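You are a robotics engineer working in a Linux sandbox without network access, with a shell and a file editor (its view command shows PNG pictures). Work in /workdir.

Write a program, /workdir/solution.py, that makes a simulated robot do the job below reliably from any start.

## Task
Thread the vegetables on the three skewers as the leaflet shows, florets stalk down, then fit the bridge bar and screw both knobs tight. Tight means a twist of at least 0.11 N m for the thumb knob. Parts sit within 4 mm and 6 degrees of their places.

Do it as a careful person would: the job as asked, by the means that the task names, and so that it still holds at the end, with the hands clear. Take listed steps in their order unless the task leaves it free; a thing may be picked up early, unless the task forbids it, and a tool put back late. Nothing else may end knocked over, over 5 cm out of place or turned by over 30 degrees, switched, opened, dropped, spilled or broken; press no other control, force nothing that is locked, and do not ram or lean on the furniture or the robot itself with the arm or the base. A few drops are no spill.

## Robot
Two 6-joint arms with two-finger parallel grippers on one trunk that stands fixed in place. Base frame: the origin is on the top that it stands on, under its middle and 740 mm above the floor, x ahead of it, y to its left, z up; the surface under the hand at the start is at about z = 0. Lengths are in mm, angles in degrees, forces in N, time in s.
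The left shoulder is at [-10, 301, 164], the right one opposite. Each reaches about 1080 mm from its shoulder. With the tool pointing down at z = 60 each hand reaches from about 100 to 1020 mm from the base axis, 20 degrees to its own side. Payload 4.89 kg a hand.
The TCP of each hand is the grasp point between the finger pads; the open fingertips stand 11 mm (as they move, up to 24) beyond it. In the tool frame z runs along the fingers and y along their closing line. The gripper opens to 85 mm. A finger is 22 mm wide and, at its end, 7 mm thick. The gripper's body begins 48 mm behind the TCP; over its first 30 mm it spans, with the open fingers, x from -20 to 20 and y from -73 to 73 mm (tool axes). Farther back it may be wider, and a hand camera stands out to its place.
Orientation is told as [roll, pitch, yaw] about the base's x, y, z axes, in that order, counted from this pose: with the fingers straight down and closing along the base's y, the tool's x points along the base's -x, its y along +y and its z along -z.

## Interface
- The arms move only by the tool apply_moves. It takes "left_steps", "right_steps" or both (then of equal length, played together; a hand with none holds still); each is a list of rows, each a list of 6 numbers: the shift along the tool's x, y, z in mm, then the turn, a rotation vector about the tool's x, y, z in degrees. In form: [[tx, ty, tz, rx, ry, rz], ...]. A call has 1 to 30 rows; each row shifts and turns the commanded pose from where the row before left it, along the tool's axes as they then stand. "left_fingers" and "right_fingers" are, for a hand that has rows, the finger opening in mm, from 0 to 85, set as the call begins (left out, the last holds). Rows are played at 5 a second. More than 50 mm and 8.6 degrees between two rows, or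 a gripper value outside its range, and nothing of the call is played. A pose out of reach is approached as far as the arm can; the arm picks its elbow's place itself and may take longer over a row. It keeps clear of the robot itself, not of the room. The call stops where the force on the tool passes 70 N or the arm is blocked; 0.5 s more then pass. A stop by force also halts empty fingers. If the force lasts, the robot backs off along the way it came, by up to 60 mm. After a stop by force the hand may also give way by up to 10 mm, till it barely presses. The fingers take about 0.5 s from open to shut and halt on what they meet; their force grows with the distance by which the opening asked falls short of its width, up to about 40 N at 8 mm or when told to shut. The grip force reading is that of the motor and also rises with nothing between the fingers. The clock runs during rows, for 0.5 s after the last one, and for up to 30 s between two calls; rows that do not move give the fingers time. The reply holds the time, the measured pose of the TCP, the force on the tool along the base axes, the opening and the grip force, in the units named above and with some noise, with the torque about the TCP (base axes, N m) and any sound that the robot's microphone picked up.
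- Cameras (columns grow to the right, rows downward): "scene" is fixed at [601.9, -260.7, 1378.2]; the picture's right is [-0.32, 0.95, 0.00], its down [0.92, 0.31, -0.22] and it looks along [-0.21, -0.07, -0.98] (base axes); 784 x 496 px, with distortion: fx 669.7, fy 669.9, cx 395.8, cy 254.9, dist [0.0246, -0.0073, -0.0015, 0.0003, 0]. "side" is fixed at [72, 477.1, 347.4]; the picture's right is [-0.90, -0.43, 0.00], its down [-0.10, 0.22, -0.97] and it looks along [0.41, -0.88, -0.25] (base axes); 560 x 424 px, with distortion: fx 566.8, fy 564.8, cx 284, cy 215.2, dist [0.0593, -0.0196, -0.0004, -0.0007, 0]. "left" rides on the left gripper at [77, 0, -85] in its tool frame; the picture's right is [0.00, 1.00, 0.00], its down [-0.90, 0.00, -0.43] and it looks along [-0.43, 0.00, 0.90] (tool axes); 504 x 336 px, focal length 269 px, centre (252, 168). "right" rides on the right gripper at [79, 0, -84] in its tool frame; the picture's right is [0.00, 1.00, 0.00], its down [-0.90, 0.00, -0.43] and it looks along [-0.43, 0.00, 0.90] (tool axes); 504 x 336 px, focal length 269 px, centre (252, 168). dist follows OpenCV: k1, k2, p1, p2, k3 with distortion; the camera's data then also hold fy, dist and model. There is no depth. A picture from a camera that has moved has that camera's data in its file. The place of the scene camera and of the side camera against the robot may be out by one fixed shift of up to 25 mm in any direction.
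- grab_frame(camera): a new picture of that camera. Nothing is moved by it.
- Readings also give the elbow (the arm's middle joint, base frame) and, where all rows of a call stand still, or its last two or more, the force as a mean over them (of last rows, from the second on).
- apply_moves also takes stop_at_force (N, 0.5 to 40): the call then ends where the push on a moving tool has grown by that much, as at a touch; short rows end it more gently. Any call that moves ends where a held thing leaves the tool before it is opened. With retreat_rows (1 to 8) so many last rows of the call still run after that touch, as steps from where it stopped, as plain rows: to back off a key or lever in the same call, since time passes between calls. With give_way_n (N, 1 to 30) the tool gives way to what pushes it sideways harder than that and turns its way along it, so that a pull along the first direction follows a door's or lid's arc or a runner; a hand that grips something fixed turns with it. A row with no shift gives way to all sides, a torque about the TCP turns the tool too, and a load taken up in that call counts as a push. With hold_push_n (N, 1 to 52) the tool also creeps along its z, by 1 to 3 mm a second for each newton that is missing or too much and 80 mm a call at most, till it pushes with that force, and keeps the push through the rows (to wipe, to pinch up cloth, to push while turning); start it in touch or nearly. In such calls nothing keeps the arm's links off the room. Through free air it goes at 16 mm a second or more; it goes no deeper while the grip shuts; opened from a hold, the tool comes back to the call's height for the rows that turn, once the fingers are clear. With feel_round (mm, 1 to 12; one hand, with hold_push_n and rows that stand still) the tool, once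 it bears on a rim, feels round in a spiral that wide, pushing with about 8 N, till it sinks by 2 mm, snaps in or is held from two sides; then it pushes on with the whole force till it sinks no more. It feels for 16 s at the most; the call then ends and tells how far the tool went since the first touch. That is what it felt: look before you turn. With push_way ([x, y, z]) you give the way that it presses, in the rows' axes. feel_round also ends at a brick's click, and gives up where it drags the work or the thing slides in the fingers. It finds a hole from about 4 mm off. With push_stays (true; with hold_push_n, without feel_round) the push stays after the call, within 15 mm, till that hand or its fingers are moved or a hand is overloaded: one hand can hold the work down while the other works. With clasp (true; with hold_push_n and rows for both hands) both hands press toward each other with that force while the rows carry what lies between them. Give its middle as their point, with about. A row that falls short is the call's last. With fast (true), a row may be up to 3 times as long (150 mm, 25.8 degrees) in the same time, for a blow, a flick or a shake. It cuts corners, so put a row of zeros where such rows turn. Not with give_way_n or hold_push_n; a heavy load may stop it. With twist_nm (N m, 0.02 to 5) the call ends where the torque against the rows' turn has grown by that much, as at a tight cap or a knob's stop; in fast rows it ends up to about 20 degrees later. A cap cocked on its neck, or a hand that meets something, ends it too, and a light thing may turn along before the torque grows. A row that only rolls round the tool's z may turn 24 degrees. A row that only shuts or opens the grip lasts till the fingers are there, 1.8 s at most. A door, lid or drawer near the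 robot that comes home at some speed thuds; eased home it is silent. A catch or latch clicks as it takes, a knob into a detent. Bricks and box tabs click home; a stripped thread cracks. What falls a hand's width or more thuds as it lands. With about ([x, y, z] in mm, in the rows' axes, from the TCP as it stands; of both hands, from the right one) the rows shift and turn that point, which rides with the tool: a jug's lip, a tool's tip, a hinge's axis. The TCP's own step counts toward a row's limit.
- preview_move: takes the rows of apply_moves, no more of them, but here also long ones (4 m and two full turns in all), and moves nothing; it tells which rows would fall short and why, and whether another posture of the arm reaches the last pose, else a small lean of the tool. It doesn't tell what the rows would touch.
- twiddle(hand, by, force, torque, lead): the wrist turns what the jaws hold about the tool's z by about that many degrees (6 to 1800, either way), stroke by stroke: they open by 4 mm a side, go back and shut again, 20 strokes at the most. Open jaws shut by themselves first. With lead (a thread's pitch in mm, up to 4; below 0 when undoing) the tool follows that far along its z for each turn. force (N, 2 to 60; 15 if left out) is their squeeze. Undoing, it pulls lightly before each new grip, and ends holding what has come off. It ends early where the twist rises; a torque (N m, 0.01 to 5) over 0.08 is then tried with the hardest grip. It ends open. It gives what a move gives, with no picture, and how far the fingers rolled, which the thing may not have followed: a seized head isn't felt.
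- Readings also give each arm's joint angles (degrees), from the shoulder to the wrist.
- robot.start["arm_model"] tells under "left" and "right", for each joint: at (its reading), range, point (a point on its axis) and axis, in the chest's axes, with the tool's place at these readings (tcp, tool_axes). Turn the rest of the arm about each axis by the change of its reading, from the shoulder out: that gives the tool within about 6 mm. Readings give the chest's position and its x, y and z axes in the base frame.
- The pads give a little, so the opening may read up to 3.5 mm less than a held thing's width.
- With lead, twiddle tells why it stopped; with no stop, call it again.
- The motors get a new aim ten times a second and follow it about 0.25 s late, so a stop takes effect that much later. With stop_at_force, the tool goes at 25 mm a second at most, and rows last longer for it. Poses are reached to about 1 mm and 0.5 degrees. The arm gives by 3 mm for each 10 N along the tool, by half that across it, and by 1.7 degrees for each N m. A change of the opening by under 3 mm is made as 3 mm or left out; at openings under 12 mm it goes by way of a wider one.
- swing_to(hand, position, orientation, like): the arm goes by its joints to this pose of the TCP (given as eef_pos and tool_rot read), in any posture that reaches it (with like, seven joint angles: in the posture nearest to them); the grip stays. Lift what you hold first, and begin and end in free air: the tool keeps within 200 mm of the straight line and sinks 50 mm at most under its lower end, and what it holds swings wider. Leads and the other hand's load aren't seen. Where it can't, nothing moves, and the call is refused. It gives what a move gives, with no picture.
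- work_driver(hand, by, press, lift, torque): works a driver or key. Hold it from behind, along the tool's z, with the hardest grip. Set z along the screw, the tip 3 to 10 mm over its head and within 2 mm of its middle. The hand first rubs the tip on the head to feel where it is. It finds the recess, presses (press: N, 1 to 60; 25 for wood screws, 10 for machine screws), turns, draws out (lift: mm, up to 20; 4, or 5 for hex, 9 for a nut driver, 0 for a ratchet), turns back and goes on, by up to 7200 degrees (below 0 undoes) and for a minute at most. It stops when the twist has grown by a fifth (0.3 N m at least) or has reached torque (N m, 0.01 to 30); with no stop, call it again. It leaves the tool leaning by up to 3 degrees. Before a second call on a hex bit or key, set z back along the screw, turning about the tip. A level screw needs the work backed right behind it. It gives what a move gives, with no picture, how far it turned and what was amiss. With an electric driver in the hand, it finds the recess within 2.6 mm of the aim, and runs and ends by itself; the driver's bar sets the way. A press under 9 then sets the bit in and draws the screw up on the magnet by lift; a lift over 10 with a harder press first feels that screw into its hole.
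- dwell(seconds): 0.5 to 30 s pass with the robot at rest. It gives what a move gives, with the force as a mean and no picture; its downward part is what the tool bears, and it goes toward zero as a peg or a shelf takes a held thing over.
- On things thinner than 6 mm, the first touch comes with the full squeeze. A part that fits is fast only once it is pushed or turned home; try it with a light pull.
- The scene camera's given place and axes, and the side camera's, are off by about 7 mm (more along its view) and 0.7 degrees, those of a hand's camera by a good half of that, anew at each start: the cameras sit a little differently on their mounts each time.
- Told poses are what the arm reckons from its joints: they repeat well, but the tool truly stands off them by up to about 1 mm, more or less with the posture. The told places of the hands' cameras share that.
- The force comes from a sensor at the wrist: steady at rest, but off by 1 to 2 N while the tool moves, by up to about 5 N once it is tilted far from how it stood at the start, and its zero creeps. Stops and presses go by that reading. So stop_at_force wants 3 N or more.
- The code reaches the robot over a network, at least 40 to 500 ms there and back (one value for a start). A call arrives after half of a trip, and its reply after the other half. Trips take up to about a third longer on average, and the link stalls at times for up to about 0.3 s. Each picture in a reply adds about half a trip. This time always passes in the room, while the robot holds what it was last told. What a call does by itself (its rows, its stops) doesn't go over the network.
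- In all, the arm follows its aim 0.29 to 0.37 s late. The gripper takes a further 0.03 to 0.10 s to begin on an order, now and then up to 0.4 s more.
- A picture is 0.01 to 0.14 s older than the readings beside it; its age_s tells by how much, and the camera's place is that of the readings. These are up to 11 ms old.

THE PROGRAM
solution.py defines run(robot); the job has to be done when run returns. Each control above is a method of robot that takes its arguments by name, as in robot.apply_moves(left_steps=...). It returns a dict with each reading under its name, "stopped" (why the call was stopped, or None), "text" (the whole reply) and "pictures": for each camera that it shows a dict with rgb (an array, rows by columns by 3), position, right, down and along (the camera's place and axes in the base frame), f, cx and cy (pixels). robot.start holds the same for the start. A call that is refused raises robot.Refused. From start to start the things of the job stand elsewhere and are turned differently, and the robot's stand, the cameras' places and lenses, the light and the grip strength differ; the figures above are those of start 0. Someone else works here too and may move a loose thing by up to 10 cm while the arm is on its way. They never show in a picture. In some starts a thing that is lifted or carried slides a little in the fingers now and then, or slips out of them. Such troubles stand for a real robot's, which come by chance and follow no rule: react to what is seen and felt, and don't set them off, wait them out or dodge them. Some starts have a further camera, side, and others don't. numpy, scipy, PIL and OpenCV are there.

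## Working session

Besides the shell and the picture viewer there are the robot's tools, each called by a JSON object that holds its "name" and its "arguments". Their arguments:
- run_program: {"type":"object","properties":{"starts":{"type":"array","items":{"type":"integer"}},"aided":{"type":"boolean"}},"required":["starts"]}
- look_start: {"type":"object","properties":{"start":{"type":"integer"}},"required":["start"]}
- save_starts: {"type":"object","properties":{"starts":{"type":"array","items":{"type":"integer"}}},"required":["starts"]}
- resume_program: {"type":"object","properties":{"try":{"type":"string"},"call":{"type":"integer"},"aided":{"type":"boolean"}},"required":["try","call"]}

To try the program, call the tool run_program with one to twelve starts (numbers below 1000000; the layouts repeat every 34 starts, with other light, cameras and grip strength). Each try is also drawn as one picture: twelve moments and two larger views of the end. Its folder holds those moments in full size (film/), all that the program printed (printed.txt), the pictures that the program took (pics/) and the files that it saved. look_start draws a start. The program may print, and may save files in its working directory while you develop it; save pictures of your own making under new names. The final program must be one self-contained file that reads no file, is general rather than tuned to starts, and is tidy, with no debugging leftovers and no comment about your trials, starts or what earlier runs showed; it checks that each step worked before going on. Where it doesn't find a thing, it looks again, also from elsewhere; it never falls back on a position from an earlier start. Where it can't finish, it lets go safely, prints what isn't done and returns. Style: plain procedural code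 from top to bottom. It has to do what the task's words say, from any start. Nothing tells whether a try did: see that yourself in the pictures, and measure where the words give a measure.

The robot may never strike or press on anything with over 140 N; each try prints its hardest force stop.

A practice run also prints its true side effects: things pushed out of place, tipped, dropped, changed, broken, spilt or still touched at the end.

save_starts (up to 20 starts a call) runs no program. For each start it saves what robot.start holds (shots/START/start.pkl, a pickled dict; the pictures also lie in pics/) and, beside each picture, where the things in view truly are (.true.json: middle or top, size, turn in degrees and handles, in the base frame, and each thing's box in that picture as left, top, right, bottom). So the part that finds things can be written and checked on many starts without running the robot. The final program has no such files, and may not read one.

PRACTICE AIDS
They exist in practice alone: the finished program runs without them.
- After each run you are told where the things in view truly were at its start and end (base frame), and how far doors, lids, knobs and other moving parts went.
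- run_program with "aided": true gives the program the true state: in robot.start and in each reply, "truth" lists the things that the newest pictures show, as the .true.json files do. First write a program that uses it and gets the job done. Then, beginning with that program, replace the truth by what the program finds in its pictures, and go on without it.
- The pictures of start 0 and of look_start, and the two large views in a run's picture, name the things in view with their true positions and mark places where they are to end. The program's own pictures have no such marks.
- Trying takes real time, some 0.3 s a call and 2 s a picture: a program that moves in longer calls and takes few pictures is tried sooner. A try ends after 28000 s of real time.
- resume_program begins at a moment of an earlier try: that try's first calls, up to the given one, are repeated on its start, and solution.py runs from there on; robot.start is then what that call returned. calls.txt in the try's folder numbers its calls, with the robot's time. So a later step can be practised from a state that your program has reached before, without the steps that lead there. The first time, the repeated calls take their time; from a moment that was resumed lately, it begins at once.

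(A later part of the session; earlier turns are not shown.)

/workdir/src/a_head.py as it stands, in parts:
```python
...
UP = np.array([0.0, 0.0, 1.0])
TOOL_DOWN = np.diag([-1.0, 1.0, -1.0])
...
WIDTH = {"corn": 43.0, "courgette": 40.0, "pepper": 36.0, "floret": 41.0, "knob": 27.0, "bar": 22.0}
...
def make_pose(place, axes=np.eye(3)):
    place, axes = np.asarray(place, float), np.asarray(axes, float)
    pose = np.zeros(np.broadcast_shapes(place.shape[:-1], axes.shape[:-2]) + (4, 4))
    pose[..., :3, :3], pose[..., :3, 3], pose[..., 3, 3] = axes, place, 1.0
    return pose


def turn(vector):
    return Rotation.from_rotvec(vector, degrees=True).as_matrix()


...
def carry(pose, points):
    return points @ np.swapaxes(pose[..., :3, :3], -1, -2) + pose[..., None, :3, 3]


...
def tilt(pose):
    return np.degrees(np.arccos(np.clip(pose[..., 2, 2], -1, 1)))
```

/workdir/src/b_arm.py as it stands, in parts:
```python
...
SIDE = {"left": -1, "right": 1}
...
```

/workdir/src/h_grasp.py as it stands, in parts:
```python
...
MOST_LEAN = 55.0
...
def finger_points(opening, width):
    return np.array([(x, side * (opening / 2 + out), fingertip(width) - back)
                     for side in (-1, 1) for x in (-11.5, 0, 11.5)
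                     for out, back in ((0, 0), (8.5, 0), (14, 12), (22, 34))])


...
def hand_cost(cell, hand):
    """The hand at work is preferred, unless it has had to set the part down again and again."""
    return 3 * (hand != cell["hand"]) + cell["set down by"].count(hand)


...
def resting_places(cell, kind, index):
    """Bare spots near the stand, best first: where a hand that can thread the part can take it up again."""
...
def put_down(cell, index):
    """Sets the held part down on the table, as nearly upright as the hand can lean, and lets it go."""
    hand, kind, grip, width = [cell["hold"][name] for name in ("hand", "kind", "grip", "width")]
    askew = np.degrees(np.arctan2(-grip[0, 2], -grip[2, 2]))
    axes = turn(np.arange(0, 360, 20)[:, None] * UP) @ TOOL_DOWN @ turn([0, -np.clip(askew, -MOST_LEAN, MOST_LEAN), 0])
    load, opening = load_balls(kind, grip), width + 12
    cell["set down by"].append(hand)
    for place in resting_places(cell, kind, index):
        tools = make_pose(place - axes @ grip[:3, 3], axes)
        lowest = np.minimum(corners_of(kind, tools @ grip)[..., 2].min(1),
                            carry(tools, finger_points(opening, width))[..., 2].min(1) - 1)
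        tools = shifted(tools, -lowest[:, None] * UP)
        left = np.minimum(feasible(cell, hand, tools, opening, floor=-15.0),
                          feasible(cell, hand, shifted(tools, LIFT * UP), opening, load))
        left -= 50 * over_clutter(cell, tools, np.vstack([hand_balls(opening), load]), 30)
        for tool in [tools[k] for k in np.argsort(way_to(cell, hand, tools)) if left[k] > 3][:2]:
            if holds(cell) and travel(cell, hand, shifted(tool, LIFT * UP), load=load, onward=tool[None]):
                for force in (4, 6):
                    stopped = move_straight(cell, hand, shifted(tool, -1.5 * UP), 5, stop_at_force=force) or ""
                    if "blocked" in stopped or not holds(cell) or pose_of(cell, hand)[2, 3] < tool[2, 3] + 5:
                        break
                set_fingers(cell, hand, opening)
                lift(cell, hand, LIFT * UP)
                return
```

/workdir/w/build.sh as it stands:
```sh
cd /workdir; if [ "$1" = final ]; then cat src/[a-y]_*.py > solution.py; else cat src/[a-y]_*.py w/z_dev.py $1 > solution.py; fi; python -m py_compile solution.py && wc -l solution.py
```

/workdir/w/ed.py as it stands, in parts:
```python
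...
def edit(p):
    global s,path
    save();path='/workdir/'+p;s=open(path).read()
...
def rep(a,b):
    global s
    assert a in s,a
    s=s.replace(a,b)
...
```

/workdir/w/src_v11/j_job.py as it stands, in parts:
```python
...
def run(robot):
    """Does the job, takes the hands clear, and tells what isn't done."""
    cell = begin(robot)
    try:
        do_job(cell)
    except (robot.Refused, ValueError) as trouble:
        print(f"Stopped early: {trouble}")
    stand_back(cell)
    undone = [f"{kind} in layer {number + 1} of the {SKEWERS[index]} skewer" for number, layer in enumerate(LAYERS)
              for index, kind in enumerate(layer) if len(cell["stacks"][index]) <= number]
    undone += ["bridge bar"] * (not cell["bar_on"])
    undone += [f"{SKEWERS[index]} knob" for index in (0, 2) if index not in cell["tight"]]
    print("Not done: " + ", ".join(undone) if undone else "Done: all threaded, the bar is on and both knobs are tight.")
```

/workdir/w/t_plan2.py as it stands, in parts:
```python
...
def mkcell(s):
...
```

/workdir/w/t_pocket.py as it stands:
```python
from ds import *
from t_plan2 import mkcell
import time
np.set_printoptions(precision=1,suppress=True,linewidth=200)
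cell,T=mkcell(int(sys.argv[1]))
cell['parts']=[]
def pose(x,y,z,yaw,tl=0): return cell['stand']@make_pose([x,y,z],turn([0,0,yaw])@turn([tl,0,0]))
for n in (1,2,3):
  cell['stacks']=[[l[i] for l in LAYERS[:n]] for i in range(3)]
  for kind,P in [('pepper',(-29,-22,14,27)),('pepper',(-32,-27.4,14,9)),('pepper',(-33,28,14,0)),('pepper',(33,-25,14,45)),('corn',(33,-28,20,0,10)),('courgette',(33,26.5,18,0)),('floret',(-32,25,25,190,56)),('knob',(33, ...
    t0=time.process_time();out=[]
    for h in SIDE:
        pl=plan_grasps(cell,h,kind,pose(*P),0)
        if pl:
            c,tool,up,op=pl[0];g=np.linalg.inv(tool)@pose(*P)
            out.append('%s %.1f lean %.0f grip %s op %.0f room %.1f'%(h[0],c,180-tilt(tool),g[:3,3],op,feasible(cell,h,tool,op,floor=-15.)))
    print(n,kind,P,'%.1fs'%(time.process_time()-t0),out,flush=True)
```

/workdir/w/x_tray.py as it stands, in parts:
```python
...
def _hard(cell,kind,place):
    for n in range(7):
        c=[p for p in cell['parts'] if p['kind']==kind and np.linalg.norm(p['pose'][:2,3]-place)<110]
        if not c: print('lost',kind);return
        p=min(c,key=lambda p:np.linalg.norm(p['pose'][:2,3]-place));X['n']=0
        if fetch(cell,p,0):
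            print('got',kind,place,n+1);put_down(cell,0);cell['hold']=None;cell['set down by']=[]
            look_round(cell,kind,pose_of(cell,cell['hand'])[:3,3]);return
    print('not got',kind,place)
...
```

```bash
cd /workdir && cp w/final_1.py solution.py && grep -n -A8 "^def sample" src/c_view.py; sed -n '/^def plan_grasps/,/^def drag_shifts/p' src/h_grasp.py; for s in 47 64; do echo "#### $s"; grep -E "===|DROPPED|NOT THERE|drag [lr]|take (left|right)|STOP \['take|measure_part (courg|floret|pepper).*err" runs/054_start$s/log.txt | tail -27 | cut -c1-150; done
```

```text
22:def sample(image, pixels):
23-    """The image's values at these places, between the pixels too; 0 outside."""
24-    where = np.clip(pixels - 0.5, -10, 5000).astype(np.float32).reshape(-1, pixels.shape[-2], 2)
25-    values = cv2.remap(np.asarray(image, np.float32), where, None, cv2.INTER_LINEAR)
26-    return values.reshape(pixels.shape[:-1] + image.shape[2:])
27-
28-
29-def blot_out(mask, view, points):
30-    """Clears the pixels that a convex body with these corners hides."""
def plan_grasps(cell, hand, kind, pose, index, views=()):
    """The best ways to take the part, as (cost, tool pose, way of approach, opening)."""
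    cramped = in_tray(cell, pose[:3, 3])
    choices = grasp_choices(kind, pose, cramped)
    if not choices:
        return []
    tools, ups, widths, askews, costs = choices
    steps = np.round(askews / 5) * 5
    for step in set(steps):
        costs[steps == step] += 0 if plan_threading(cell, hand, kind, plain_grip(kind, step), index) else 8
    plans = []
    for width, extra in itertools.product(set(widths), (15.0, 9.0, 5.0)[:2 + cramped]):
        opening, points = width + extra, carry(tools, finger_points(width + extra, width))
        total = costs + (15 - extra) / 4 + 4 * over_clutter(cell, tools, hand_balls(opening)[12:], 30)
        if views:
            total += 2.5 * np.sum(~open_to_view(views, points), axis=1)
        good = np.flatnonzero((widths == width) & (points[..., 2].min(1) > 1.5) & (total < 60))
        for height in (0.0, LIFT, LIFT / 2):
            good = good[np.all(stand_distance(cell, points[good] + height * ups[good, None]) > 0, axis=1)]
            if len(good):
                room = feasible(cell, hand, shifted(tools[good], height * ups[good]), opening, floor=-15.0)
                total[good] += 0.1 * np.maximum(8 - room, 0) + 0.5 * np.maximum(-room, 0)
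                good = good[room > -5]
        plans += [(total[k], tools[k], ups[k], opening) for k in good]
    if not plans:
        return []
    way = way_to(cell, hand, [plan[1] for plan in plans])
    return distinct([plans[k] for k in np.argsort([plan[0] for plan in plans] + way / 400)], 16)


def drag_shifts(cell, part):
#### 47
 427  362   DROPPED [ 19.8  28.3 -10. ]
 456  385    measure_part floret [ 394.1 -513.    24.5] tilt 55.6 yaw -157.4 score 0.63 v[72, 73] err [ 0.1 -1.  -0.5] true tilt 56 yaw -136.0
 478  411    drag right to [ 397.4 -507.7   24.5]
 478  411   take right FAILED [ 397.4 -507.7   24.5] tilt 55.6 yaw -157.4 w 0.0 16.9N F [-2.2, 0.5, 0.2]
 494  424    measure_part floret [ 393.7 -513.1   23.9] tilt 52.4 yaw -156.2 score 0.75 v[76, 77] err [-0.3 -0.1 -1.1] true tilt 56 yaw -136.0
 514  445    drag right to [ 397.9 -507.4   23.9]
 514  445   take right FAILED [ 397.9 -507.4   23.9] tilt 52.4 yaw -156.2 w 0.0 17.0N F [-2.2, -0.4, 0.2]
 535  462    measure_part floret [ 394.4 -513.3   24.8] tilt 54.5 yaw -156.8 score 0.67 v[80, 81] err [ 0.4 -0.3 -0.2] true tilt 56 yaw -136.0
 564  485    measure_part floret [ 393.8 -512.7   24.3] tilt 52.5 yaw -166.0 score 0.59 v[83, 84] err [-0.2  0.3 -0.7] true tilt 56 yaw -136.0
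 596  523    STOP ['take'] [ 389.8 -479.8   94.3] w 29.6 1.0N F [-0.5, -0.2, 1.8] stopped in row 4 (left hand): the held thing left the tool; the comm
 596  523   take left ok [ 2.6 -0.  35. ] askew -0.4 w 29.6 1.0N F [-0.5, -0.2, 1.8]
 625  546    measure_part floret [ 399.7 -511.4   24.8] tilt 54.2 yaw -154.4 score 0.74 v[89, 90] err [ 0.7 -0.4 -0.2] true tilt 56 yaw -140.0
 667  593    STOP ['take'] [ 398.2 -477.2   92.8] w 28.9 0.4N F [-2.1, -0.5, -0.5] stopped in row 4 (right hand): the held thing left the tool; the co
 667  593   take right ok [ 2.   0.  34.9] askew -1.3 w 28.9 0.4N F [-2.1, -0.5, -0.5]
 686  611    measure_part floret [ 407.7 -511.    24.9] tilt 54.5 yaw -168.5 score 0.75 v[95, 96] err [ 0.7 -1.  -0.1] true tilt 56 yaw -146.0
 702  626    STOP ['take'] [ 413.7 -498.8   50.7] w 54.4 0.1N F [-1.0, 0.3, 0.8] stopped in row 4 (right hand): the force on the tool changed by as mu
 706  631   take right FAILED [ 407.7 -511.    24.9] tilt 54.6 yaw -169.7 w 54.4 0.1N F [-0.9, 0.4, -0.1]
 725  646    measure_part floret [ 407.9 -510.7   24.2] tilt 51.5 yaw -157.7 score 0.73 v[100, 101] err [ 0.9 -0.7 -0.8] true tilt 56 yaw -146.0
 745  668    drag right to [ 411.5 -503.1   24.2]
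 745  668   take right FAILED [ 411.5 -503.1   24.2] tilt 51.5 yaw -157.7 w 0.0 17.8N F [-2.6, 0.1, 0.2]
 770  687    measure_part floret [ 407.3 -510.2   25.3] tilt 51.5 yaw -172.1 score 0.74 v[104, 105] err [-0.7 -0.2  0.3] true tilt 56 yaw -147.0
 792  706    measure_part floret [ 407.8 -511.1   24.5] tilt 53.7 yaw 149.0 score 0.79 v[106, 107] err [-0.2 -1.1 -0.5] true tilt 56 yaw -147.0
 808  720    STOP ['take'] [ 413.9 -498.4   50.3] w 54.0 0.1N F [-1.8, -1.0, 1.5] stopped in row 4 (right hand): the force on the tool changed by as m
 811  725   take right FAILED [ 407.7 -511.3   24.3] tilt 54.1 yaw 150.9 w 54.0 0.0N F [-1.4, -0.3, -0.3]
 828  739    measure_part floret [ 407.9 -511.    24.9] tilt 53.5 yaw -156.8 score 0.71 v[111, 112] err [-0.1 -1.  -0.1] true tilt 56 yaw -147.0
 844  753    STOP ['take'] [ 413.2 -498.6   50.6] w 54.0 0.1N F [-1.9, -0.7, 1.7] stopped in row 4 (right hand): the force on the tool changed by as m
 848  757   take right FAILED [ 407.8 -511.2   25.2] tilt 55.0 yaw -157.5 w 54.4 0.1N F [-1.5, -0.5, -0.6]
#### 64
 783  645    measure_part courgette [374.8 117.1  10. ] tilt 0.0 yaw 1.9 score 0.91 v[105, 106] err [-0.2  0.1  0. ] true tilt 0 yaw 27.0
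 805  662   take left ok [ 0.  -0.  15.4] askew 0.1 w 36.6 10.6N F [1.4, 0.9, -0.5]
 813  672   DROPPED [-11.3  22.8 -10. ]
 837  690    measure_part courgette [235.9 106.7  10. ] tilt 0.0 yaw 1.9 score 0.86 v[114, 115] err [-0.1  0.7  0. ] true tilt 0 yaw -146.0
 859  707   take left ok [ 0.1  0.  15.6] askew -0.0 w 37.4 11.5N F [1.2, 0.5, -0.5]
 884  737  === courgette on 0
 899  751    measure_part courgette [ 398.4 -259.1   19.4] tilt 87.0 yaw -81.1 score 0.34 v[121, 122] err [ 26.4 -32.1  -6.6] true tilt 0 yaw -169.0
 899  752    measure_part floret [ 404.8 -259.4   29.1] tilt 137.3 yaw 87.6 score 0.78 v[121, 122] err [ 1.8 -0.4  1.1] true tilt 142 yaw 66.0
 899  752   examine NOT THERE [ 404. -267.   10.]
 921  768    measure_part courgette [ 346.3 -253.6   28.7] tilt 89.9 yaw -19.2 score 0.62 v[125, 126] err [0.3 0.4 0.7] true tilt 90 yaw -20.0
 943  792    drag left to [ 342.3 -259.8   28.7]
 943  792   take left FAILED [ 342.3 -259.8   28.7] tilt 89.9 yaw -19.2 w 0.0 19.1N F [1.0, 0.0, 1.2]
 972  814    measure_part courgette [ 346.1 -252.5   27.9] tilt 89.9 yaw -21.7 score 0.70 v[129, 130] err [ 0.1  0.5 -0.1] true tilt 90 yaw -23.0
 993  839    drag right to [ 301.6 -259.    27.9]
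 993  839   take right FAILED [ 301.6 -259.    27.9] tilt 89.9 yaw -21.7 w 0.0 17.8N F [-0.4, 1.4, 1.4]
1010  852    measure_part courgette [ 193.4 -474.6    3.5] tilt 60.3 yaw -66.2 score 0.34 v[133, 134] err [-179.6 -181.6  -34.5] true tilt 0 yaw 128.0
1010  852    measure_part floret [ 197.6 -473.9   13.8] tilt 179.0 yaw -2.0 score 0.70 v[133, 134] err [ 0.6  1.1 -2.2] true tilt 180 yaw 138.0
1010  852   examine NOT THERE [ 197. -483.   10.]
1029  867   examine NOT THERE [ 344. -252.   10.]
1048  881   examine NOT THERE [287. -42.  10.]
1066  894   examine NOT THERE [ 464. -183.   10.]
1205  991    measure_part courgette [ 396.7 -263.8   16.1] tilt 40.1 yaw -9.4 score 0.45 v[171, 172] err [ 23.7  29.2 -21.9] true tilt 0 yaw 128.0
1205  991    measure_part floret [ 404.1 -258.1   26.9] tilt 139.9 yaw 96.6 score 0.80 v[171, 172] err [ 1.1  0.9 -1.1] true tilt 142 yaw 66.0
1205  991   examine NOT THERE [ 404. -267.   10.]
1229 1008    measure_part courgette [ 195.  -480.     1.1] tilt 77.1 yaw 122.6 score 0.35 v[175, 176] err [-178.  -187.   -36.9] true tilt 0 yaw 128.0
1229 1008    measure_part floret [ 197.9 -474.5   15.4] tilt 179.6 yaw -4.0 score 0.72 v[175, 176] err [ 0.9  0.5 -0.6] true tilt 180 yaw 138.0
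1229 1008   examine NOT THERE [ 197. -483.   10.]
```

```bash
cd /workdir && sed -n '1,/=== corn on 0/p' runs/054_start64/log.txt | grep -E "NOT THERE|drag|take|put_down|measure_part (floret|pepper).*err|refused" | cut -c1-160; for s in 0 52 49 22; do echo "#### $s"; sed -n '/=== pepper on 0/,/=== courgette on 2/p' runs/054_start$s/log.txt | grep -E "===|DROPPED|NOT THERE|drag [lr]|take (left|right)|STOP \['take|put_down \[|measure_part (pepper).*err" | cut -c1-140; done
```

```text
 115   83   measure_part pepper [ 602.9 -507.7    6. ] tilt 0.0 yaw -1.3 score 0.88 v[24, 25] err [-0.1  1.3 -0. ] true tilt 0 yaw 89.0
 122   91    STOP ['drag'] [ 529.8 -542.6   71.2] w 0.0 18.7N F [-1.2, 1.0, 0.8] 
 128   95    STOP ['drag'] [ 589.  -508.1   63.3] w 0.0 18.8N F [0.2, 2.8, -0.6] 
 131   97    STOP ['drag'] [ 589.3 -508.    36.3] w 0.0 18.2N F [-0.4, 2.7, -0.3] stopped in row 12 (right hand): the force on the tool changed by as much as wa
 137  106    STOP ['drag'] [ 510.2 -506.2   35.4] w 0.0 18.6N F [1.5, 3.6, 2.5] 
 139  107    STOP ['drag'] [ 510.3 -506.4   71.6] w 0.0 18.7N F [-0.4, 2.5, -1.4] 
 139  107   drag right to [ 522.9 -505.8    6. ]
 139  107  take right FAILED [ 522.9 -505.8    6. ] tilt 0.0 yaw -1.3 w 0.0 18.7N F [-0.4, 2.5, -1.4]
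 170  129   measure_part pepper [ 522.4 -505.6    6. ] tilt 0.0 yaw 88.7 score 0.73 v[28, 29] err [ 0.4  1.4 -0. ] true tilt 0 yaw 90.0
 195  149  take right ok [-1.9 -0.  21.1] askew -10.3 w 34.4 13.0N F [-0.7, 0.0, -0.2]
 205  159   STOP ['put_down'] [447.2 116.3  27. ] w 34.4 12.4N F [-0.4, 0.2, 0.3] stopped in row 17 (right hand): the force on the tool changed by as much as wa
 208  161  put_down [447.2 116.1  97.2]
 229  177   measure_part floret [ 142.2 -499.3   16. ] tilt 0.0 yaw 8.4 score 0.77 v[34, 35] err [0.2 0.7 0. ] true tilt 0 yaw 112.0
 232  180   refused ['take'] right [ 149.4 -503.1   39.6]
 232  180   refused ['take'] right [ 149.4 -503.1   39.6]
 236  182    STOP ['drag'] [ 172.4 -513.5   92.2] w 0.0 18.7N F [0.3, -1.6, 0.6] 
 242  187    STOP ['drag'] [ 156.5 -499.2   79.4] w 0.0 18.1N F [-0.2, -1.4, 2.2] 
 245  189    STOP ['drag'] [ 156.7 -498.7   52.5] w 0.0 18.4N F [-0.8, -1.1, 2.6] stopped in row 12 (right hand): the force on the tool changed by as much as wa
 251  194    STOP ['drag'] [ 219.4 -448.1   45.1] w 0.0 18.1N F [-0.7, -1.5, 2.5] 
 253  195    STOP ['drag'] [ 219.2 -448.    90. ] w 0.0 18.6N F [-0.7, -1.2, 2.2] 
 253  195   drag right to [ 204.9 -449.6   16. ]
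 253  195  take right FAILED [ 204.9 -449.6   16. ] tilt 0.0 yaw 8.4 w 0.0 18.6N F [-0.7, -1.2, 2.2]
 271  209   measure_part floret [ 157.6 -491.3   15. ] tilt 53.9 yaw 116.2 score 0.73 v[38, 39] err [ 0.6  1.7 -2. ] true tilt 56 yaw 116.0
 278  218    STOP ['drag'] [ 188.6 -516.    91.4] w 0.0 14.2N F [0.8, -1.8, 0.5] 
 284  221    STOP ['drag'] [ 171.6 -487.3   82.6] w 0.0 13.8N F [-1.2, -0.6, 2.9] 
 287  223    STOP ['drag'] [ 170.8 -487.    58.2] w 0.0 14.6N F [-1.5, -0.9, 3.3] stopped in row 10 (right hand): the force on the tool changed by as much as wa
 293  228    STOP ['drag'] [ 216.1 -420.    50.6] w 0.0 14.4N F [-1.6, -1.3, 3.0] 
 295  230    STOP ['drag'] [ 216.4 -420.2   92.2] w 0.0 14.1N F [-1.5, -1.0, 2.7] 
 295  230   drag right to [ 202.1 -424.9   15. ]
 295  230  take right FAILED [ 202.1 -424.9   15. ] tilt 53.9 yaw 116.2 w 0.0 14.1N F [-1.5, -1.0, 2.7]
 313  244   measure_part floret [ 167.4 -486.8   17.7] tilt 90.3 yaw 124.9 score 0.63 v[42, 43] err [ 0.4  1.2 -2.3] true tilt 90 yaw 121.0
 317  247   refused ['take'] right [ 182.6 -481.4   33.3]
 317  247   refused ['take'] right [ 179.8 -484.1   35.7]
 317  248   refused ['take'] right [ 179.8 -484.1   35.7]
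 317  248   refused ['take'] right [ 176.9 -487.3   39.2]
 317  248   refused ['take'] right [ 176.9 -487.3   39.2]
 321  251    STOP ['drag'] [ 224.  -483.8  105.3] w 0.0 18.3N F [-1.1, -0.8, 1.3] 
 325  253    STOP ['drag'] [ 169.6 -490.4   88.4] w 0.0 18.8N F [-0.1, -1.1, 1.6] 
 328  255    STOP ['drag'] [ 170.5 -490.4   64.2] w 0.0 17.9N F [-0.5, -1.1, 3.7] stopped in row 11 (right hand): the force on the tool changed by as much as wa
 333  259    STOP ['drag'] [ 215.  -486.2   60.2] w 0.0 18.8N F [-0.4, -1.4, 1.4] 
 334  261    STOP ['drag'] [ 215.1 -486.4   99.5] w 0.0 19.0N F [-0.2, -1.3, 0.3] 
 334  261   drag right to [ 212.3 -482.9   17.7]
 334  261  take right FAILED [ 212.3 -482.9   17.7] tilt 90.3 yaw 124.9 w 0.0 19.0N F [-0.2, -1.3, 0.3]
 378  293  take left ok [-3.9 -0.  13. ] askew 123.7 w 38.9 13.2N F [-0.6, -0.1, -0.9]
 378  296  put_down [ 206.  -472.6   94.9]
#### 0
 280  235  === pepper on 0
 290  242    measure_part pepper [ 164.1 -565.2    6. ] tilt 0.0 yaw 2.5 score 0.69 v[42, 43] err [ 1.1 -0.2  0. ] true tilt 0 yaw -178.0
 313  261   take right ok [-3.9 -0.  22.8] askew -30.0 w 34.4 13.0N F [-0.3, -0.5, -1.2]
 325  273   put_down [332.9 -93.7  98. ]
 343  286    measure_part pepper [ 155.3 -638.6    6. ] tilt 0.0 yaw 5.7 score 0.80 v[48, 49] err [ 1.3  0.4 -0. ] true tilt 0 yaw -85.0
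 360  300   take right ok [-0.8  0.  21.6] askew -10.0 w 34.4 10.1N F [0.2, -0.1, -1.0]
 368  309   DROPPED [ 12.5 -29.1 -10. ]
 393  325    measure_part pepper [ 455.8 -383.6   10.7] tilt 15.3 yaw 25.9 score 0.69 v[57, 58] err [ 0.8  0.4 -0.3] true tilt 18 yaw -152.0
 415  342   take right ok [-1.9 -0.  19.8] askew -1.2 w 34.4 11.0N F [0.0, -0.1, -0.7]
 439  364  === floret on 1
 466  388   take right ok [-2.4 -0.  15.3] askew 8.4 w 38.5 11.2N F [0.6, -0.2, -1.5]
 473  395   DROPPED [ -6.9  31.1 -10. ]
#### 52
 383  304  === pepper on 0
 422  330    measure_part pepper [ 176.2 -519.7    6. ] tilt 0.0 yaw -32.9 score 0.79 v[56, 57] err [-0.8  1.3 -0. ] true tilt 0 yaw -33.0
 442  345   take right ok [-2.4 -0.  22.3] askew -20.0 w 34.3 10.6N F [0.6, -0.3, -0.5]
 456  358   put_down [322.6 112.7  98.3]
 478  375    measure_part pepper [ 369.6 -581.2    6. ] tilt 0.0 yaw 44.1 score 0.80 v[62, 63] err [-0.4  0.8 -0. ] true tilt 0 yaw -137.0
 498  390   take right ok [ 1.7 -0.  21.3] askew 10.0 w 34.3 13.4N F [0.1, 0.4, -0.7]
 506  398   DROPPED [ 14.  -24.3 -10. ]
 534  418    measure_part pepper [ 286.8 -235.4    6. ] tilt 0.0 yaw 21.9 score 0.78 v[71, 72] err [-1.2  0.6 -0. ] true tilt 0 yaw -158.0
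 554  433   take right ok [ 0.  -0.  20.5] askew -0.2 w 34.3 12.1N F [0.3, 0.1, -0.7]
 580  458  === floret on 1
 609  480   take right ok [-1.4 -0.  15.5] askew -9.9 w 36.7 9.5N F [0.8, -0.2, -0.5]
 618  490   DROPPED [-14.4 -22.6 -10. ]
 662  523   take right ok [ 0.5  0.  14.7] askew -0.1 w 37.4 13.2N F [0.2, -0.1, -0.4]
 690  551  === courgette on 2
#### 49
 295  249  === pepper on 0
 303  256    measure_part pepper [206.9 -36.7   6. ] tilt 0.0 yaw 96.3 score 0.70 v[49, 50] err [-0.1 -0.7  0. ] true tilt 0 yaw -175.0
 322  272   take left ok [-0.3 -0.  20.4] askew 0.1 w 34.8 10.9N F [0.0, 0.3, -0.9]
 327  278   DROPPED [-14.9 -23.4 -10. ]
 373  312   take left ok [ 1.  0. 20.] askew 8.6 w 34.8 10.6N F [0.7, -0.6, -0.7]
 397  337  === floret on 1
 423  359   take left ok [ 0.3  0.  15.3] askew -0.2 w 38.1 10.8N F [-0.1, 0.1, -1.0]
 430  367   DROPPED [-12.1  24.2 -10. ]
 474  402   take left ok [-0.3  0.  15.2] askew -0.2 w 36.7 11.3N F [0.1, 0.6, -1.4]
 497  426  === courgette on 2
#### 22
 266  225  === pepper on 0
 275  232    measure_part pepper [ 197.1 -356.9    6. ] tilt 0.0 yaw 41.7 score 0.80 v[43, 44] err [0.1 0.1 0. ] true tilt 0 yaw 132.0
 297  249   take left ok [ 0.4 -0.  19.6] askew 0.1 w 34.0 15.6N F [-0.2, 0.5, -0.1]
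 304  256   DROPPED [ 20.9 -25.3 -10. ]
 332  280    measure_part pepper [415.7 -93.7  23.5] tilt 14.0 yaw -91.1 score 0.73 v[52, 53] err [1.7 0.3 0.5] true tilt 173 yaw -2.0
 368  320   take left ok [-1.7  0.  21. ] askew -12.3 w 35.2 10.2N F [-0.3, 0.6, -0.2]
 390  343  === floret on 1
 419  366   take left ok [ 0.4  0.  14.2] askew 0.2 w 36.9 11.3N F [0.3, 0.3, 0.0]
 428  376   DROPPED [ 13.4 -24.7 -10. ]
 453  397   examine NOT THERE [ 350. -180.   16.]
 485  422   take left ok [-0.4 -0.  15.5] askew 0.4 w 38.4 12.0N F [0.1, 0.3, 0.2]
 509  453  === courgette on 2
```

```bash
cd /workdir/w && cat > e1.py <<'EOF'
from ed import *
edit('src/c_view.py')
rep('''    values = cv2.remap(np.asarray(image, np.float32), where, None, cv2.INTER_LINEAR)
    return values.reshape(''','''    values = [cv2.remap(np.asarray(image, np.float32), rows, None, cv2.INTER_LINEAR)
              for rows in np.array_split(where, len(where) // 30000 + 1)]
    return np.concatenate(values).reshape(''')
edit('src/j_job.py')
rep('except (robot.Refused, ValueError) as','except (robot.Refused, ValueError, cv2.error) as')
edit('src/h_grasp.py')
rep('''    tools, ups, widths, askews, costs = choices
''','''    all_tools, all_ups, widths, askews, costs = choices
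''')
rep('''        opening, points = width + extra, carry(tools, finger_points(width + extra, width))
        total = costs + (15 - extra) / 4 + 4''','''        tools, ups, total = all_tools[widths == width], all_ups[widths == width], costs[widths == width]
        opening, points = width + extra, carry(tools, finger_points(width + extra, width))
        total += (15 - extra) / 4 + 4''')
rep('''np.flatnonzero((widths == width) & (points[..., 2]''','''np.flatnonzero((points[..., 2]''')
rep('''    axes = turn(np.arange(0, 360, 20)[:, None] * UP) @ TOOL_DOWN @ turn([0, -np.clip(askew, -MOST_LEAN, MOST_LEAN), 0])
''','')
rep('''    for place in resting_places(cell, kind, index):
''','''    for most, place in itertools.product((MOST_LEAN, 42, 20), resting_places(cell, kind, index)):
        axes = turn(np.arange(0, 360, 20)[:, None] * UP) @ TOOL_DOWN @ turn([0, -np.clip(askew, -most, most), 0])
''')
EOF
python3 e1.py; cat > t_put.py <<'EOF'
from ds import *
import ds,time
from t_plan2 import mkcell
np.set_printoptions(precision=1,suppress=True,linewidth=200)
class Done(Exception): pass
def fake_travel(cell,hand,goal,fingers=None,load=None,onward=None):
    raise Done(onward[0])
ds.travel=fake_travel; ds.holds=lambda cell:True
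for s in map(int,sys.argv[1:]):
  cell,T=mkcell(s)
  for kind,gz in (('floret',13),('knob',21),('pepper',22)):
   for hand in SIDE:
    out=[]
    for askew in (138,123,90,50,30,0,-50,-90,-138):
        cell['hold']=dict(hand=hand,kind=kind,width=WIDTH[kind],grip=make_pose([-3.9,0,gz],turn([0,-askew,0])@TOOL_DOWN));cell['hand']=hand;cell['set down by']=[]
        try: put_down(cell,0);out.append((askew,None))
        except Done as e: out.append((askew,int(round(180-tilt(e.args[0])))))
    print(s,kind,hand,out,flush=True)
EOF
time python3 t_put.py 30 13 4; python3 t_pocket.py 18 | cut -c1-90 | head -7
```

```text
30 floret left [(138, 55), (123, 55), (90, 55), (50, 50), (30, 30), (0, 0), (-50, 42), (-90, 42), (-138, 42)]
30 floret right [(138, 55), (123, 55), (90, 55), (50, 50), (30, 30), (0, 0), (-50, 42), (-90, 42), (-138, 42)]
30 knob left [(138, 55), (123, 55), (90, 55), (50, 50), (30, 30), (0, 0), (-50, 42), (-90, 42), (-138, 42)]
30 knob right [(138, 55), (123, 55), (90, 55), (50, 50), (30, 30), (0, 0), (-50, 42), (-90, 42), (-138, 42)]
30 pepper left [(138, 55), (123, 55), (90, 55), (50, 50), (30, 30), (0, 0), (-50, 42), (-90, 42), (-138, 42)]
30 pepper right [(138, 55), (123, 55), (90, 55), (50, 50), (30, 30), (0, 0), (-50, 42), (-90, 42), (-138, 42)]
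13 floret left [(138, 55), (123, 55), (90, 55), (50, 50), (30, 30), (0, 0), (-50, 42), (-90, 42), (-138, 42)]
13 floret right [(138, 55), (123, 55), (90, 55), (50, 50), (30, 30), (0, 0), (-50, 42), (-90, 42), (-138, 42)]
13 knob left [(138, 55), (123, 55), (90, 55), (50, 50), (30, 30), (0, 0), (-50, 42), (-90, 42), (-138, 42)]
13 knob right [(138, 55), (123, 55), (90, 55), (50, 50), (30, 30), (0, 0), (-50, 42), (-90, 42), (-138, 42)]
13 pepper left [(138, 55), (123, 55), (90, 55), (50, 50), (30, 30), (0, 0), (-50, 42), (-90, 42), (-138, 42)]
13 pepper right [(138, 55), (123, 55), (90, 55), (50, 50), (30, 30), (0, 0), (-50, 42), (-90, 42), (-138, 42)]
4 floret left [(138, 55), (123, 55), (90, 55), (50, 50), (30, 30), (0, 0), (-50, 42), (-90, 42), (-138, 42)]
4 floret right [(138, 55), (123, 55), (90, 55), (50, 50), (30, 30), (0, 0), (-50, 42), (-90, 42), (-138, 42)]
4 knob left [(138, 55), (123, 55), (90, 55), (50, 50), (30, 30), (0, 0), (-50, 42), (-90, 42), (-138, 42)]
4 knob right [(138, 55), (123, 55), (90, 55), (50, 50), (30, 30), (0, 0), (-50, 42), (-90, 42), (-138, 42)]
4 pepper left [(138, 55), (123, 55), (90, 55), (50, 50), (30, 30), (0, 0), (-50, 42), (-90, 42), (-138, 42)]
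4 pepper right [(138, 55), (123, 55), (90, 55), (50, 50), (30, 30), (0, 0), (-50, 42), (-90, 42), (-138, 42)]
1 pepper (-29, -22, 14, 27) 1.2s []
1 pepper (-32, -27.4, 14, 9) 1.1s ['l 8.9 lean 30 grip [-8.4  0.  31.7] op 51 room -1.0']
1 pepper (-33, 28, 14, 0) 1.1s ['l 6.5 lean 20 grip [ 5.   0.  27.4] op 51 room 0.3', 'r 6
1 pepper (33, -25, 14, 45) 1.1s ['l 7.8 lean 20 grip [-8.8  0.  24.2] op 59 room -1.8']
1 corn (33, -28, 20, 0, 10) 3.6s ['l 4.9 lean 10 grip [-6.6  0.  20.3] op 56 room -0.7', '
1 courgette (33, 26.5, 18, 0) 2.4s ['l 4.3 lean 10 grip [ 8.6  0.  18.5] op 54 room -0.9',
1 floret (-32, 25, 25, 190, 56) 1.8s ['l 9.7 lean 32 grip [ 9.2 -0.  24.6] op 54 room -1.8
real	1m13.807s
user	1m5.544s
sys	0m8.360s
```

```bash
cd /workdir && awk 'length>120' src/*.py; sed -i "s/print('got',kind,place,n+1);put_down(cell,0);cell\['hold'\]=None/print('got',kind,place,n+1);put_down(cell,0);print('still holds',holds(cell));cell['hold']=None/" w/x_tray.py && sh w/build.sh w/x_tray.py
```

```text
1941 solution.py
```

{"name": "run_program", "arguments": {"starts": [0,64,52,49,17], "aided": true}}

```text
start 0: the program ran to its end; ended at 1044 s after 601 calls; force stops 0; side effects: none; picture: runs/055_start0/film.png
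truly, at the start (base frame, mm): roasting stand middle [353.0, -418.0, 62.0], turned -101.0 degrees; corn cob round middle [191.0, -154.0, 11.0], turned -45.0 degrees; pepper square middle [163.0, -565.0, 6.0], turned -178.0 degrees; courgette round middle [185.0, -373.0, 10.0], turned 91.0 degrees; cored floret middle [197.0, -740.0, 16.0], turned -20.0 degrees; courgette round middle [186.0, -502.0, 10.0], turned 117.0 degrees; cored floret middle [423.0, -723.0, 24.0], turned -89.0 degrees; corn cob round middle [559.0, -155.0, 11.0], turned 48.0 degrees; pepper square middle [154.0, -639.0, 6.0], turned -85.0 degrees; pepper square middle [331.0, -638.0, 14.0], turned 167.0 degrees; courgette round middle [424.0, -185.0, 18.0], turned 10.0 degrees; cored floret middle [487.0, -698.0, 24.0], turned 1.0 degrees; corn cob round middle [423.0, -38.0, 11.0], turned 71.0 degrees; bridge bar middle [480.0, -443.0, 5.0], turned -94.0 degrees; thumb knob middle [160.0, -322.0, 9.0], turned 91.0 degrees; thumb knob middle [248.0, -325.0, 9.0], turned -152.0 degrees
truly, at the end (base frame, mm): roasting stand middle [353.0, -418.0, 62.0], turned -101.0 degrees; corn cob round middle [191.0, -154.0, 11.0], turned -45.0 degrees; pepper square middle [330.0, -87.0, 6.0], turned -145.0 degrees; courgette round middle [352.0, -418.0, 26.0], turned 172.0 degrees; cored floret middle [197.0, -740.0, 16.0], turned -20.0 degrees; courgette round middle [372.0, -452.0, 27.0], turned -62.0 degrees; cored floret middle [423.0, -723.0, 24.0], turned -89.0 degrees; corn cob round middle [365.0, -352.0, 27.0], turned 110.0 degrees; pepper square middle [366.0, -352.0, 44.0], turned -12.0 degrees; pepper square middle [340.0, -483.0, 22.0], turned 76.0 degrees; courgette round middle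 [340.0, -481.0, 38.0], turned -80.0 degrees; cored floret middle [353.0, -417.0, 52.0], turned 170.0 degrees; corn cob round middle [423.0, -38.0, 11.0], turned 71.0 degrees; bridge bar middle [480.0, -443.0, 5.0], turned -94.0 degrees; thumb knob middle [160.0, -322.0, 9.0], turned 91.0 degrees; thumb knob middle [248.0, -325.0, 9.0], turned -152.0 degrees
corn 0 True 1
courgette 1 True 1
pepper 2 True 1
pepper 0 True 3
floret 1 True 2
courgette 2 True 2
courgette 0 False 4
Not done: courgette in layer 3 of the left skewer, corn in layer 3 of the middle skewer, floret in layer 3 of the right skewer, floret in layer 4 of the left skewer, pepper in layer 4 of the middle skewer, corn in layer 4 of the right skewer, bridge bar, left knob, right knob
real 869 s cpu 97 s

start 64: the program ran to its end; ended at 1740 s after 934 calls; force stops 0; side effects: none; picture: runs/055_start64/film.png
truly, at the start (base frame, mm): roasting stand middle [372.0, -226.0, 62.0], turned -89.0 degrees; corn cob round middle [164.0, -179.0, 11.0], turned -101.0 degrees; pepper square middle [550.0, -582.0, 6.0], turned 126.0 degrees; courgette round middle [375.0, 117.0, 10.0], turned 27.0 degrees; cored floret middle [371.0, -365.0, 17.0], turned -65.0 degrees; courgette round middle [236.0, 106.0, 10.0], turned -146.0 degrees; cored floret middle [479.0, -347.0, 16.0], turned -131.0 degrees; corn cob round middle [231.0, -188.0, 11.0], turned 2.0 degrees; pepper square middle [198.0, -273.0, 6.0], turned -166.0 degrees; pepper square middle [603.0, -509.0, 6.0], turned 89.0 degrees; courgette round middle [493.0, -162.0, 10.0], turned -72.0 degrees; cored floret middle [142.0, -500.0, 16.0], turned 112.0 degrees; corn cob round middle [136.0, -64.0, 11.0], turned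 -77.0 degrees; bridge bar middle [466.0, -218.0, 5.0], turned -84.0 degrees; thumb knob middle [259.0, -300.0, 9.0], turned -132.0 degrees; thumb knob middle [261.0, -237.0, 9.0], turned 84.0 degrees
truly, at the end (base frame, mm): roasting stand middle [372.0, -226.0, 62.0], turned -89.0 degrees; corn cob round middle [447.0, 102.0, 11.0], turned -118.0 degrees; pepper square middle [370.0, -162.0, 44.0], turned -87.0 degrees; courgette round middle [372.0, -293.0, 38.0], turned 117.0 degrees; cored floret middle [399.0, -267.0, 28.0], turned -120.0 degrees; courgette round middle [370.0, -160.0, 60.0], turned 3.0 degrees; cored floret middle [372.0, -226.0, 52.0], turned 87.0 degrees; corn cob round middle [371.0, -161.0, 27.0], turned 94.0 degrees; pepper square middle [371.0, -293.0, 22.0], turned 102.0 degrees; pepper square middle [361.0, -198.0, 26.0], turned 4.0 degrees; courgette round middle [372.0, -227.0, 26.0], turned -179.0 degrees; cored floret middle [372.0, -292.0, 64.0], turned 150.0 degrees; corn cob round middle [372.0, -226.0, 79.0], turned 0.0 degrees; bridge bar middle [466.0, -218.0, 5.0], turned -84.0 degrees; thumb knob middle [259.0, -300.0, 9.0], turned -132.0 degrees; thumb knob middle [221.0, -245.0, 9.0], turned 103.0 degrees
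got pepper (603, -509) 2
still holds False
got floret (142, -500) 6
still holds False
corn 0 True 1
courgette 1 True 1
pepper 2 True 1
pepper 0 True 3
floret 1 True 2
courgette 2 True 4
courgette 0 True 2
corn 1 True 3
floret 2 True 7
Not done: floret in layer 3 of the right skewer, floret in layer 4 of the left skewer, pepper in layer 4 of the middle skewer, corn in layer 4 of the right skewer, bridge bar, left knob, right knob
real 1458 s cpu 183 s

start 52: the program ran to its end; ended at 1431 s after 738 calls; force stops 0; side effects: none; picture: runs/055_start52/film.png
truly, at the start (base frame, mm): roasting stand middle [368.0, -240.0, 62.0], turned -90.0 degrees; corn cob round middle [587.0, 80.0, 11.0], turned -25.0 degrees; pepper square middle [177.0, -521.0, 6.0], turned -33.0 degrees; courgette round middle [243.0, -62.0, 15.0], turned -65.0 degrees; cored floret middle [264.0, -401.0, 24.0], turned -78.0 degrees; courgette round middle [470.0, -164.0, 10.0], turned -155.0 degrees; cored floret middle [502.0, -553.0, 16.0], turned 58.0 degrees; corn cob round middle [306.0, -8.0, 19.0], turned -93.0 degrees; pepper square middle [370.0, -582.0, 6.0], turned -137.0 degrees; pepper square middle [194.0, -418.0, 6.0], turned -66.0 degrees; courgette round middle [200.0, 27.0, 10.0], turned 102.0 degrees; cored floret middle [281.0, -518.0, 24.0], turned -146.0 degrees; corn cob round middle [394.0, 116.0, 11.0], turned -166.0 degrees; bridge bar middle [210.0, -218.0, 5.0], turned -81.0 degrees; thumb knob middle [489.0, -342.0, 9.0], turned 152.0 degrees; thumb knob middle [265.0, -158.0, 9.0], turned 102.0 degrees
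truly, at the end (base frame, mm): roasting stand middle [368.0, -239.0, 62.0], turned -90.0 degrees; corn cob round middle [587.0, 80.0, 11.0], turned -25.0 degrees; pepper square middle [318.0, 116.0, 6.0], turned -60.0 degrees; courgette round middle [367.0, -306.0, 38.0], turned 89.0 degrees; cored floret middle [466.0, 121.0, 16.0], turned -52.0 degrees; courgette round middle [368.0, -239.0, 26.0], turned -48.0 degrees; cored floret middle [502.0, -553.0, 16.0], turned 58.0 degrees; corn cob round middle [367.0, -173.0, 27.0], turned 32.0 degrees; pepper square middle [367.0, -173.0, 44.0], turned 176.0 degrees; pepper square middle [366.0, -306.0, 22.0], turned 79.0 degrees; courgette round middle [367.0, -203.0, 65.0], turned -6.0 degrees; cored floret middle [367.0, -240.0, 52.0], turned -80.0 degrees; corn cob round middle [394.0, 116.0, 11.0], turned -166.0 degrees; bridge bar middle [210.0, -218.0, 5.0], turned -81.0 degrees; thumb knob middle [489.0, -342.0, 9.0], turned 152.0 degrees; thumb knob middle [265.0, -158.0, 9.0], turned 102.0 degrees
corn 0 True 1
courgette 1 True 1
pepper 2 True 2
pepper 0 True 3
floret 1 True 7
courgette 2 True 3
gave up ('courgette', 0)
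Not done: courgette in layer 3 of the left skewer, corn in layer 3 of the middle skewer, floret in layer 3 of the right skewer, floret in layer 4 of the left skewer, pepper in layer 4 of the middle skewer, corn in layer 4 of the right skewer, bridge bar, left knob, right knob
real 1179 s cpu 170 s

start 49: the program ran to its end; ended at 866 s after 572 calls; force stops 0; side effects: none; picture: runs/055_start49/film.png
truly, at the start (base frame, mm): roasting stand middle [331.0, -119.0, 62.0], turned -90.0 degrees; corn cob round middle [333.0, 106.0, 19.0], turned 141.0 degrees; pepper square middle [207.0, -36.0, 6.0], turned -175.0 degrees; courgette round middle [168.0, 155.0, 10.0], turned 63.0 degrees; cored floret middle [420.0, -352.0, 24.0], turned 134.0 degrees; courgette round middle [347.0, 228.0, 10.0], turned 163.0 degrees; cored floret middle [302.0, -308.0, 24.0], turned -35.0 degrees; corn cob round middle [419.0, 244.0, 11.0], turned -170.0 degrees; pepper square middle [199.0, -134.0, 6.0], turned 36.0 degrees; pepper square middle [161.0, -344.0, 6.0], turned -80.0 degrees; courgette round middle [501.0, 56.0, 15.0], turned 84.0 degrees; cored floret middle [605.0, -474.0, 16.0], turned 129.0 degrees; corn cob round middle [482.0, 178.0, 15.0], turned 91.0 degrees; bridge bar middle [447.0, -160.0, 5.0], turned -78.0 degrees; thumb knob middle [250.0, 248.0, 9.0], turned 24.0 degrees; thumb knob middle [172.0, 26.0, 9.0], turned -169.0 degrees
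truly, at the end (base frame, mm): roasting stand middle [330.0, -119.0, 62.0], turned -90.0 degrees; corn cob round middle [331.0, -54.0, 27.0], turned 63.0 degrees; pepper square middle [324.0, -88.0, 26.0], turned -2.0 degrees; courgette round middle [330.0, -79.0, 57.0], turned 167.0 degrees; cored floret middle [420.0, -352.0, 24.0], turned 134.0 degrees; courgette round middle [330.0, -184.0, 38.0], turned 153.0 degrees; cored floret middle [331.0, -120.0, 52.0], turned 150.0 degrees; corn cob round middle [419.0, 244.0, 11.0], turned -170.0 degrees; pepper square middle [330.0, -186.0, 22.0], turned 96.0 degrees; pepper square middle [331.0, -52.0, 44.0], turned -3.0 degrees; courgette round middle [331.0, -119.0, 26.0], turned 158.0 degrees; cored floret middle [217.0, -197.0, 16.0], turned -33.0 degrees; corn cob round middle [482.0, 178.0, 15.0], turned 91.0 degrees; bridge bar middle [447.0, -160.0, 5.0], turned -78.0 degrees; thumb knob middle [250.0, 248.0, 9.0], turned 24.0 degrees; thumb knob middle [172.0, 26.0, 9.0], turned -169.0 degrees
got floret (605, -474) 1
still holds False
corn 0 True 1
courgette 1 True 1
pepper 2 True 1
pepper 0 True 2
floret 1 True 2
courgette 2 True 2
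courgette 0 False 6
Not done: courgette in layer 3 of the left skewer, corn in layer 3 of the middle skewer, floret in layer 3 of the right skewer, floret in layer 4 of the left skewer, pepper in layer 4 of the middle skewer, corn in layer 4 of the right skewer, bridge bar, left knob, right knob
real 738 s cpu 82 s

start 17: the program ran to its end; ended at 1312 s after 827 calls; force stops 0; side effects: none; picture: runs/055_start17/film.png
truly, at the start (base frame, mm): roasting stand middle [361.0, -141.0, 62.0], turned -87.0 degrees; corn cob round middle [229.0, -118.0, 11.0], turned -17.0 degrees; pepper square middle [206.0, -299.0, 6.0], turned 124.0 degrees; courgette round middle [337.0, 30.0, 18.0], turned -72.0 degrees; cored floret middle [596.0, -373.0, 16.0], turned -138.0 degrees; courgette round middle [156.0, 112.0, 10.0], turned -69.0 degrees; cored floret middle [373.0, -299.0, 24.0], turned -149.0 degrees; corn cob round middle [444.0, 48.0, 19.0], turned 174.0 degrees; pepper square middle [194.0, -193.0, 6.0], turned 73.0 degrees; pepper square middle [378.0, -381.0, 14.0], turned 164.0 degrees; courgette round middle [445.0, 237.0, 10.0], turned 137.0 degrees; cored floret middle [406.0, -492.0, 16.0], turned -124.0 degrees; corn cob round middle [331.0, 140.0, 19.0], turned -85.0 degrees; bridge bar middle [468.0, -179.0, 5.0], turned -99.0 degrees; thumb knob middle [182.0, -29.0, 9.0], turned 98.0 degrees; thumb knob middle [269.0, -197.0, 9.0], turned 175.0 degrees
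truly, at the end (base frame, mm): roasting stand middle [361.0, -141.0, 62.0], turned -87.0 degrees; corn cob round middle [357.0, -74.0, 27.0], turned 124.0 degrees; pepper square middle [365.0, -208.0, 22.0], turned -176.0 degrees; courgette round middle [362.0, -140.0, 26.0], turned 32.0 degrees; cored floret middle [366.0, -207.0, 64.0], turned 71.0 degrees; courgette round middle [365.0, -207.0, 38.0], turned 96.0 degrees; cored floret middle [361.0, -141.0, 52.0], turned -73.0 degrees; corn cob round middle [362.0, -140.0, 79.0], turned -58.0 degrees; pepper square middle [359.0, -76.0, 44.0], turned -166.0 degrees; pepper square middle [378.0, -381.0, 14.0], turned 164.0 degrees; courgette round middle [358.0, -74.0, 60.0], turned -45.0 degrees; cored floret middle [331.0, -120.0, 30.0], turned -59.0 degrees; corn cob round middle [331.0, 140.0, 19.0], turned -85.0 degrees; bridge bar middle [468.0, -179.0, 5.0], turned -99.0 degrees; thumb knob middle [182.0, -29.0, 9.0], turned 98.0 degrees; thumb knob middle [269.0, -197.0, 9.0], turned 175.0 degrees
got floret (596, -373) 1
still holds False
corn 0 True 1
courgette 1 True 1
pepper 2 True 1
pepper 0 True 4
floret 1 True 4
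courgette 2 True 2
courgette 0 True 2
corn 1 True 2
floret 2 True 2
floret 0 False 8
Not done: floret in layer 4 of the left skewer, pepper in layer 4 of the middle skewer, corn in layer 4 of the right skewer, bridge bar, left knob, right knob
real 1178 s cpu 157 s
```

```bash
cd /workdir && cat w/build.sh && sh w/build.sh final && wc solution.py && md5sum solution.py && awk 'length>120' solution.py | head && python3 -c "import ast;ast.parse(open('solution.py').read())" && ls
```

```text
cd /workdir; if [ "$1" = final ]; then cat src/[a-y]_*.py > solution.py; else cat src/[a-y]_*.py w/z_dev.py $1 > solution.py; fi; python -m py_compile solution.py && wc -l solution.py
1811 solution.py
 1811 11922 91972 solution.py
a1693ebb52efadee6c53a48642c7ff6d  solution.py
__pycache__
pics
runs
shots
solution.py
src
start0
w
```

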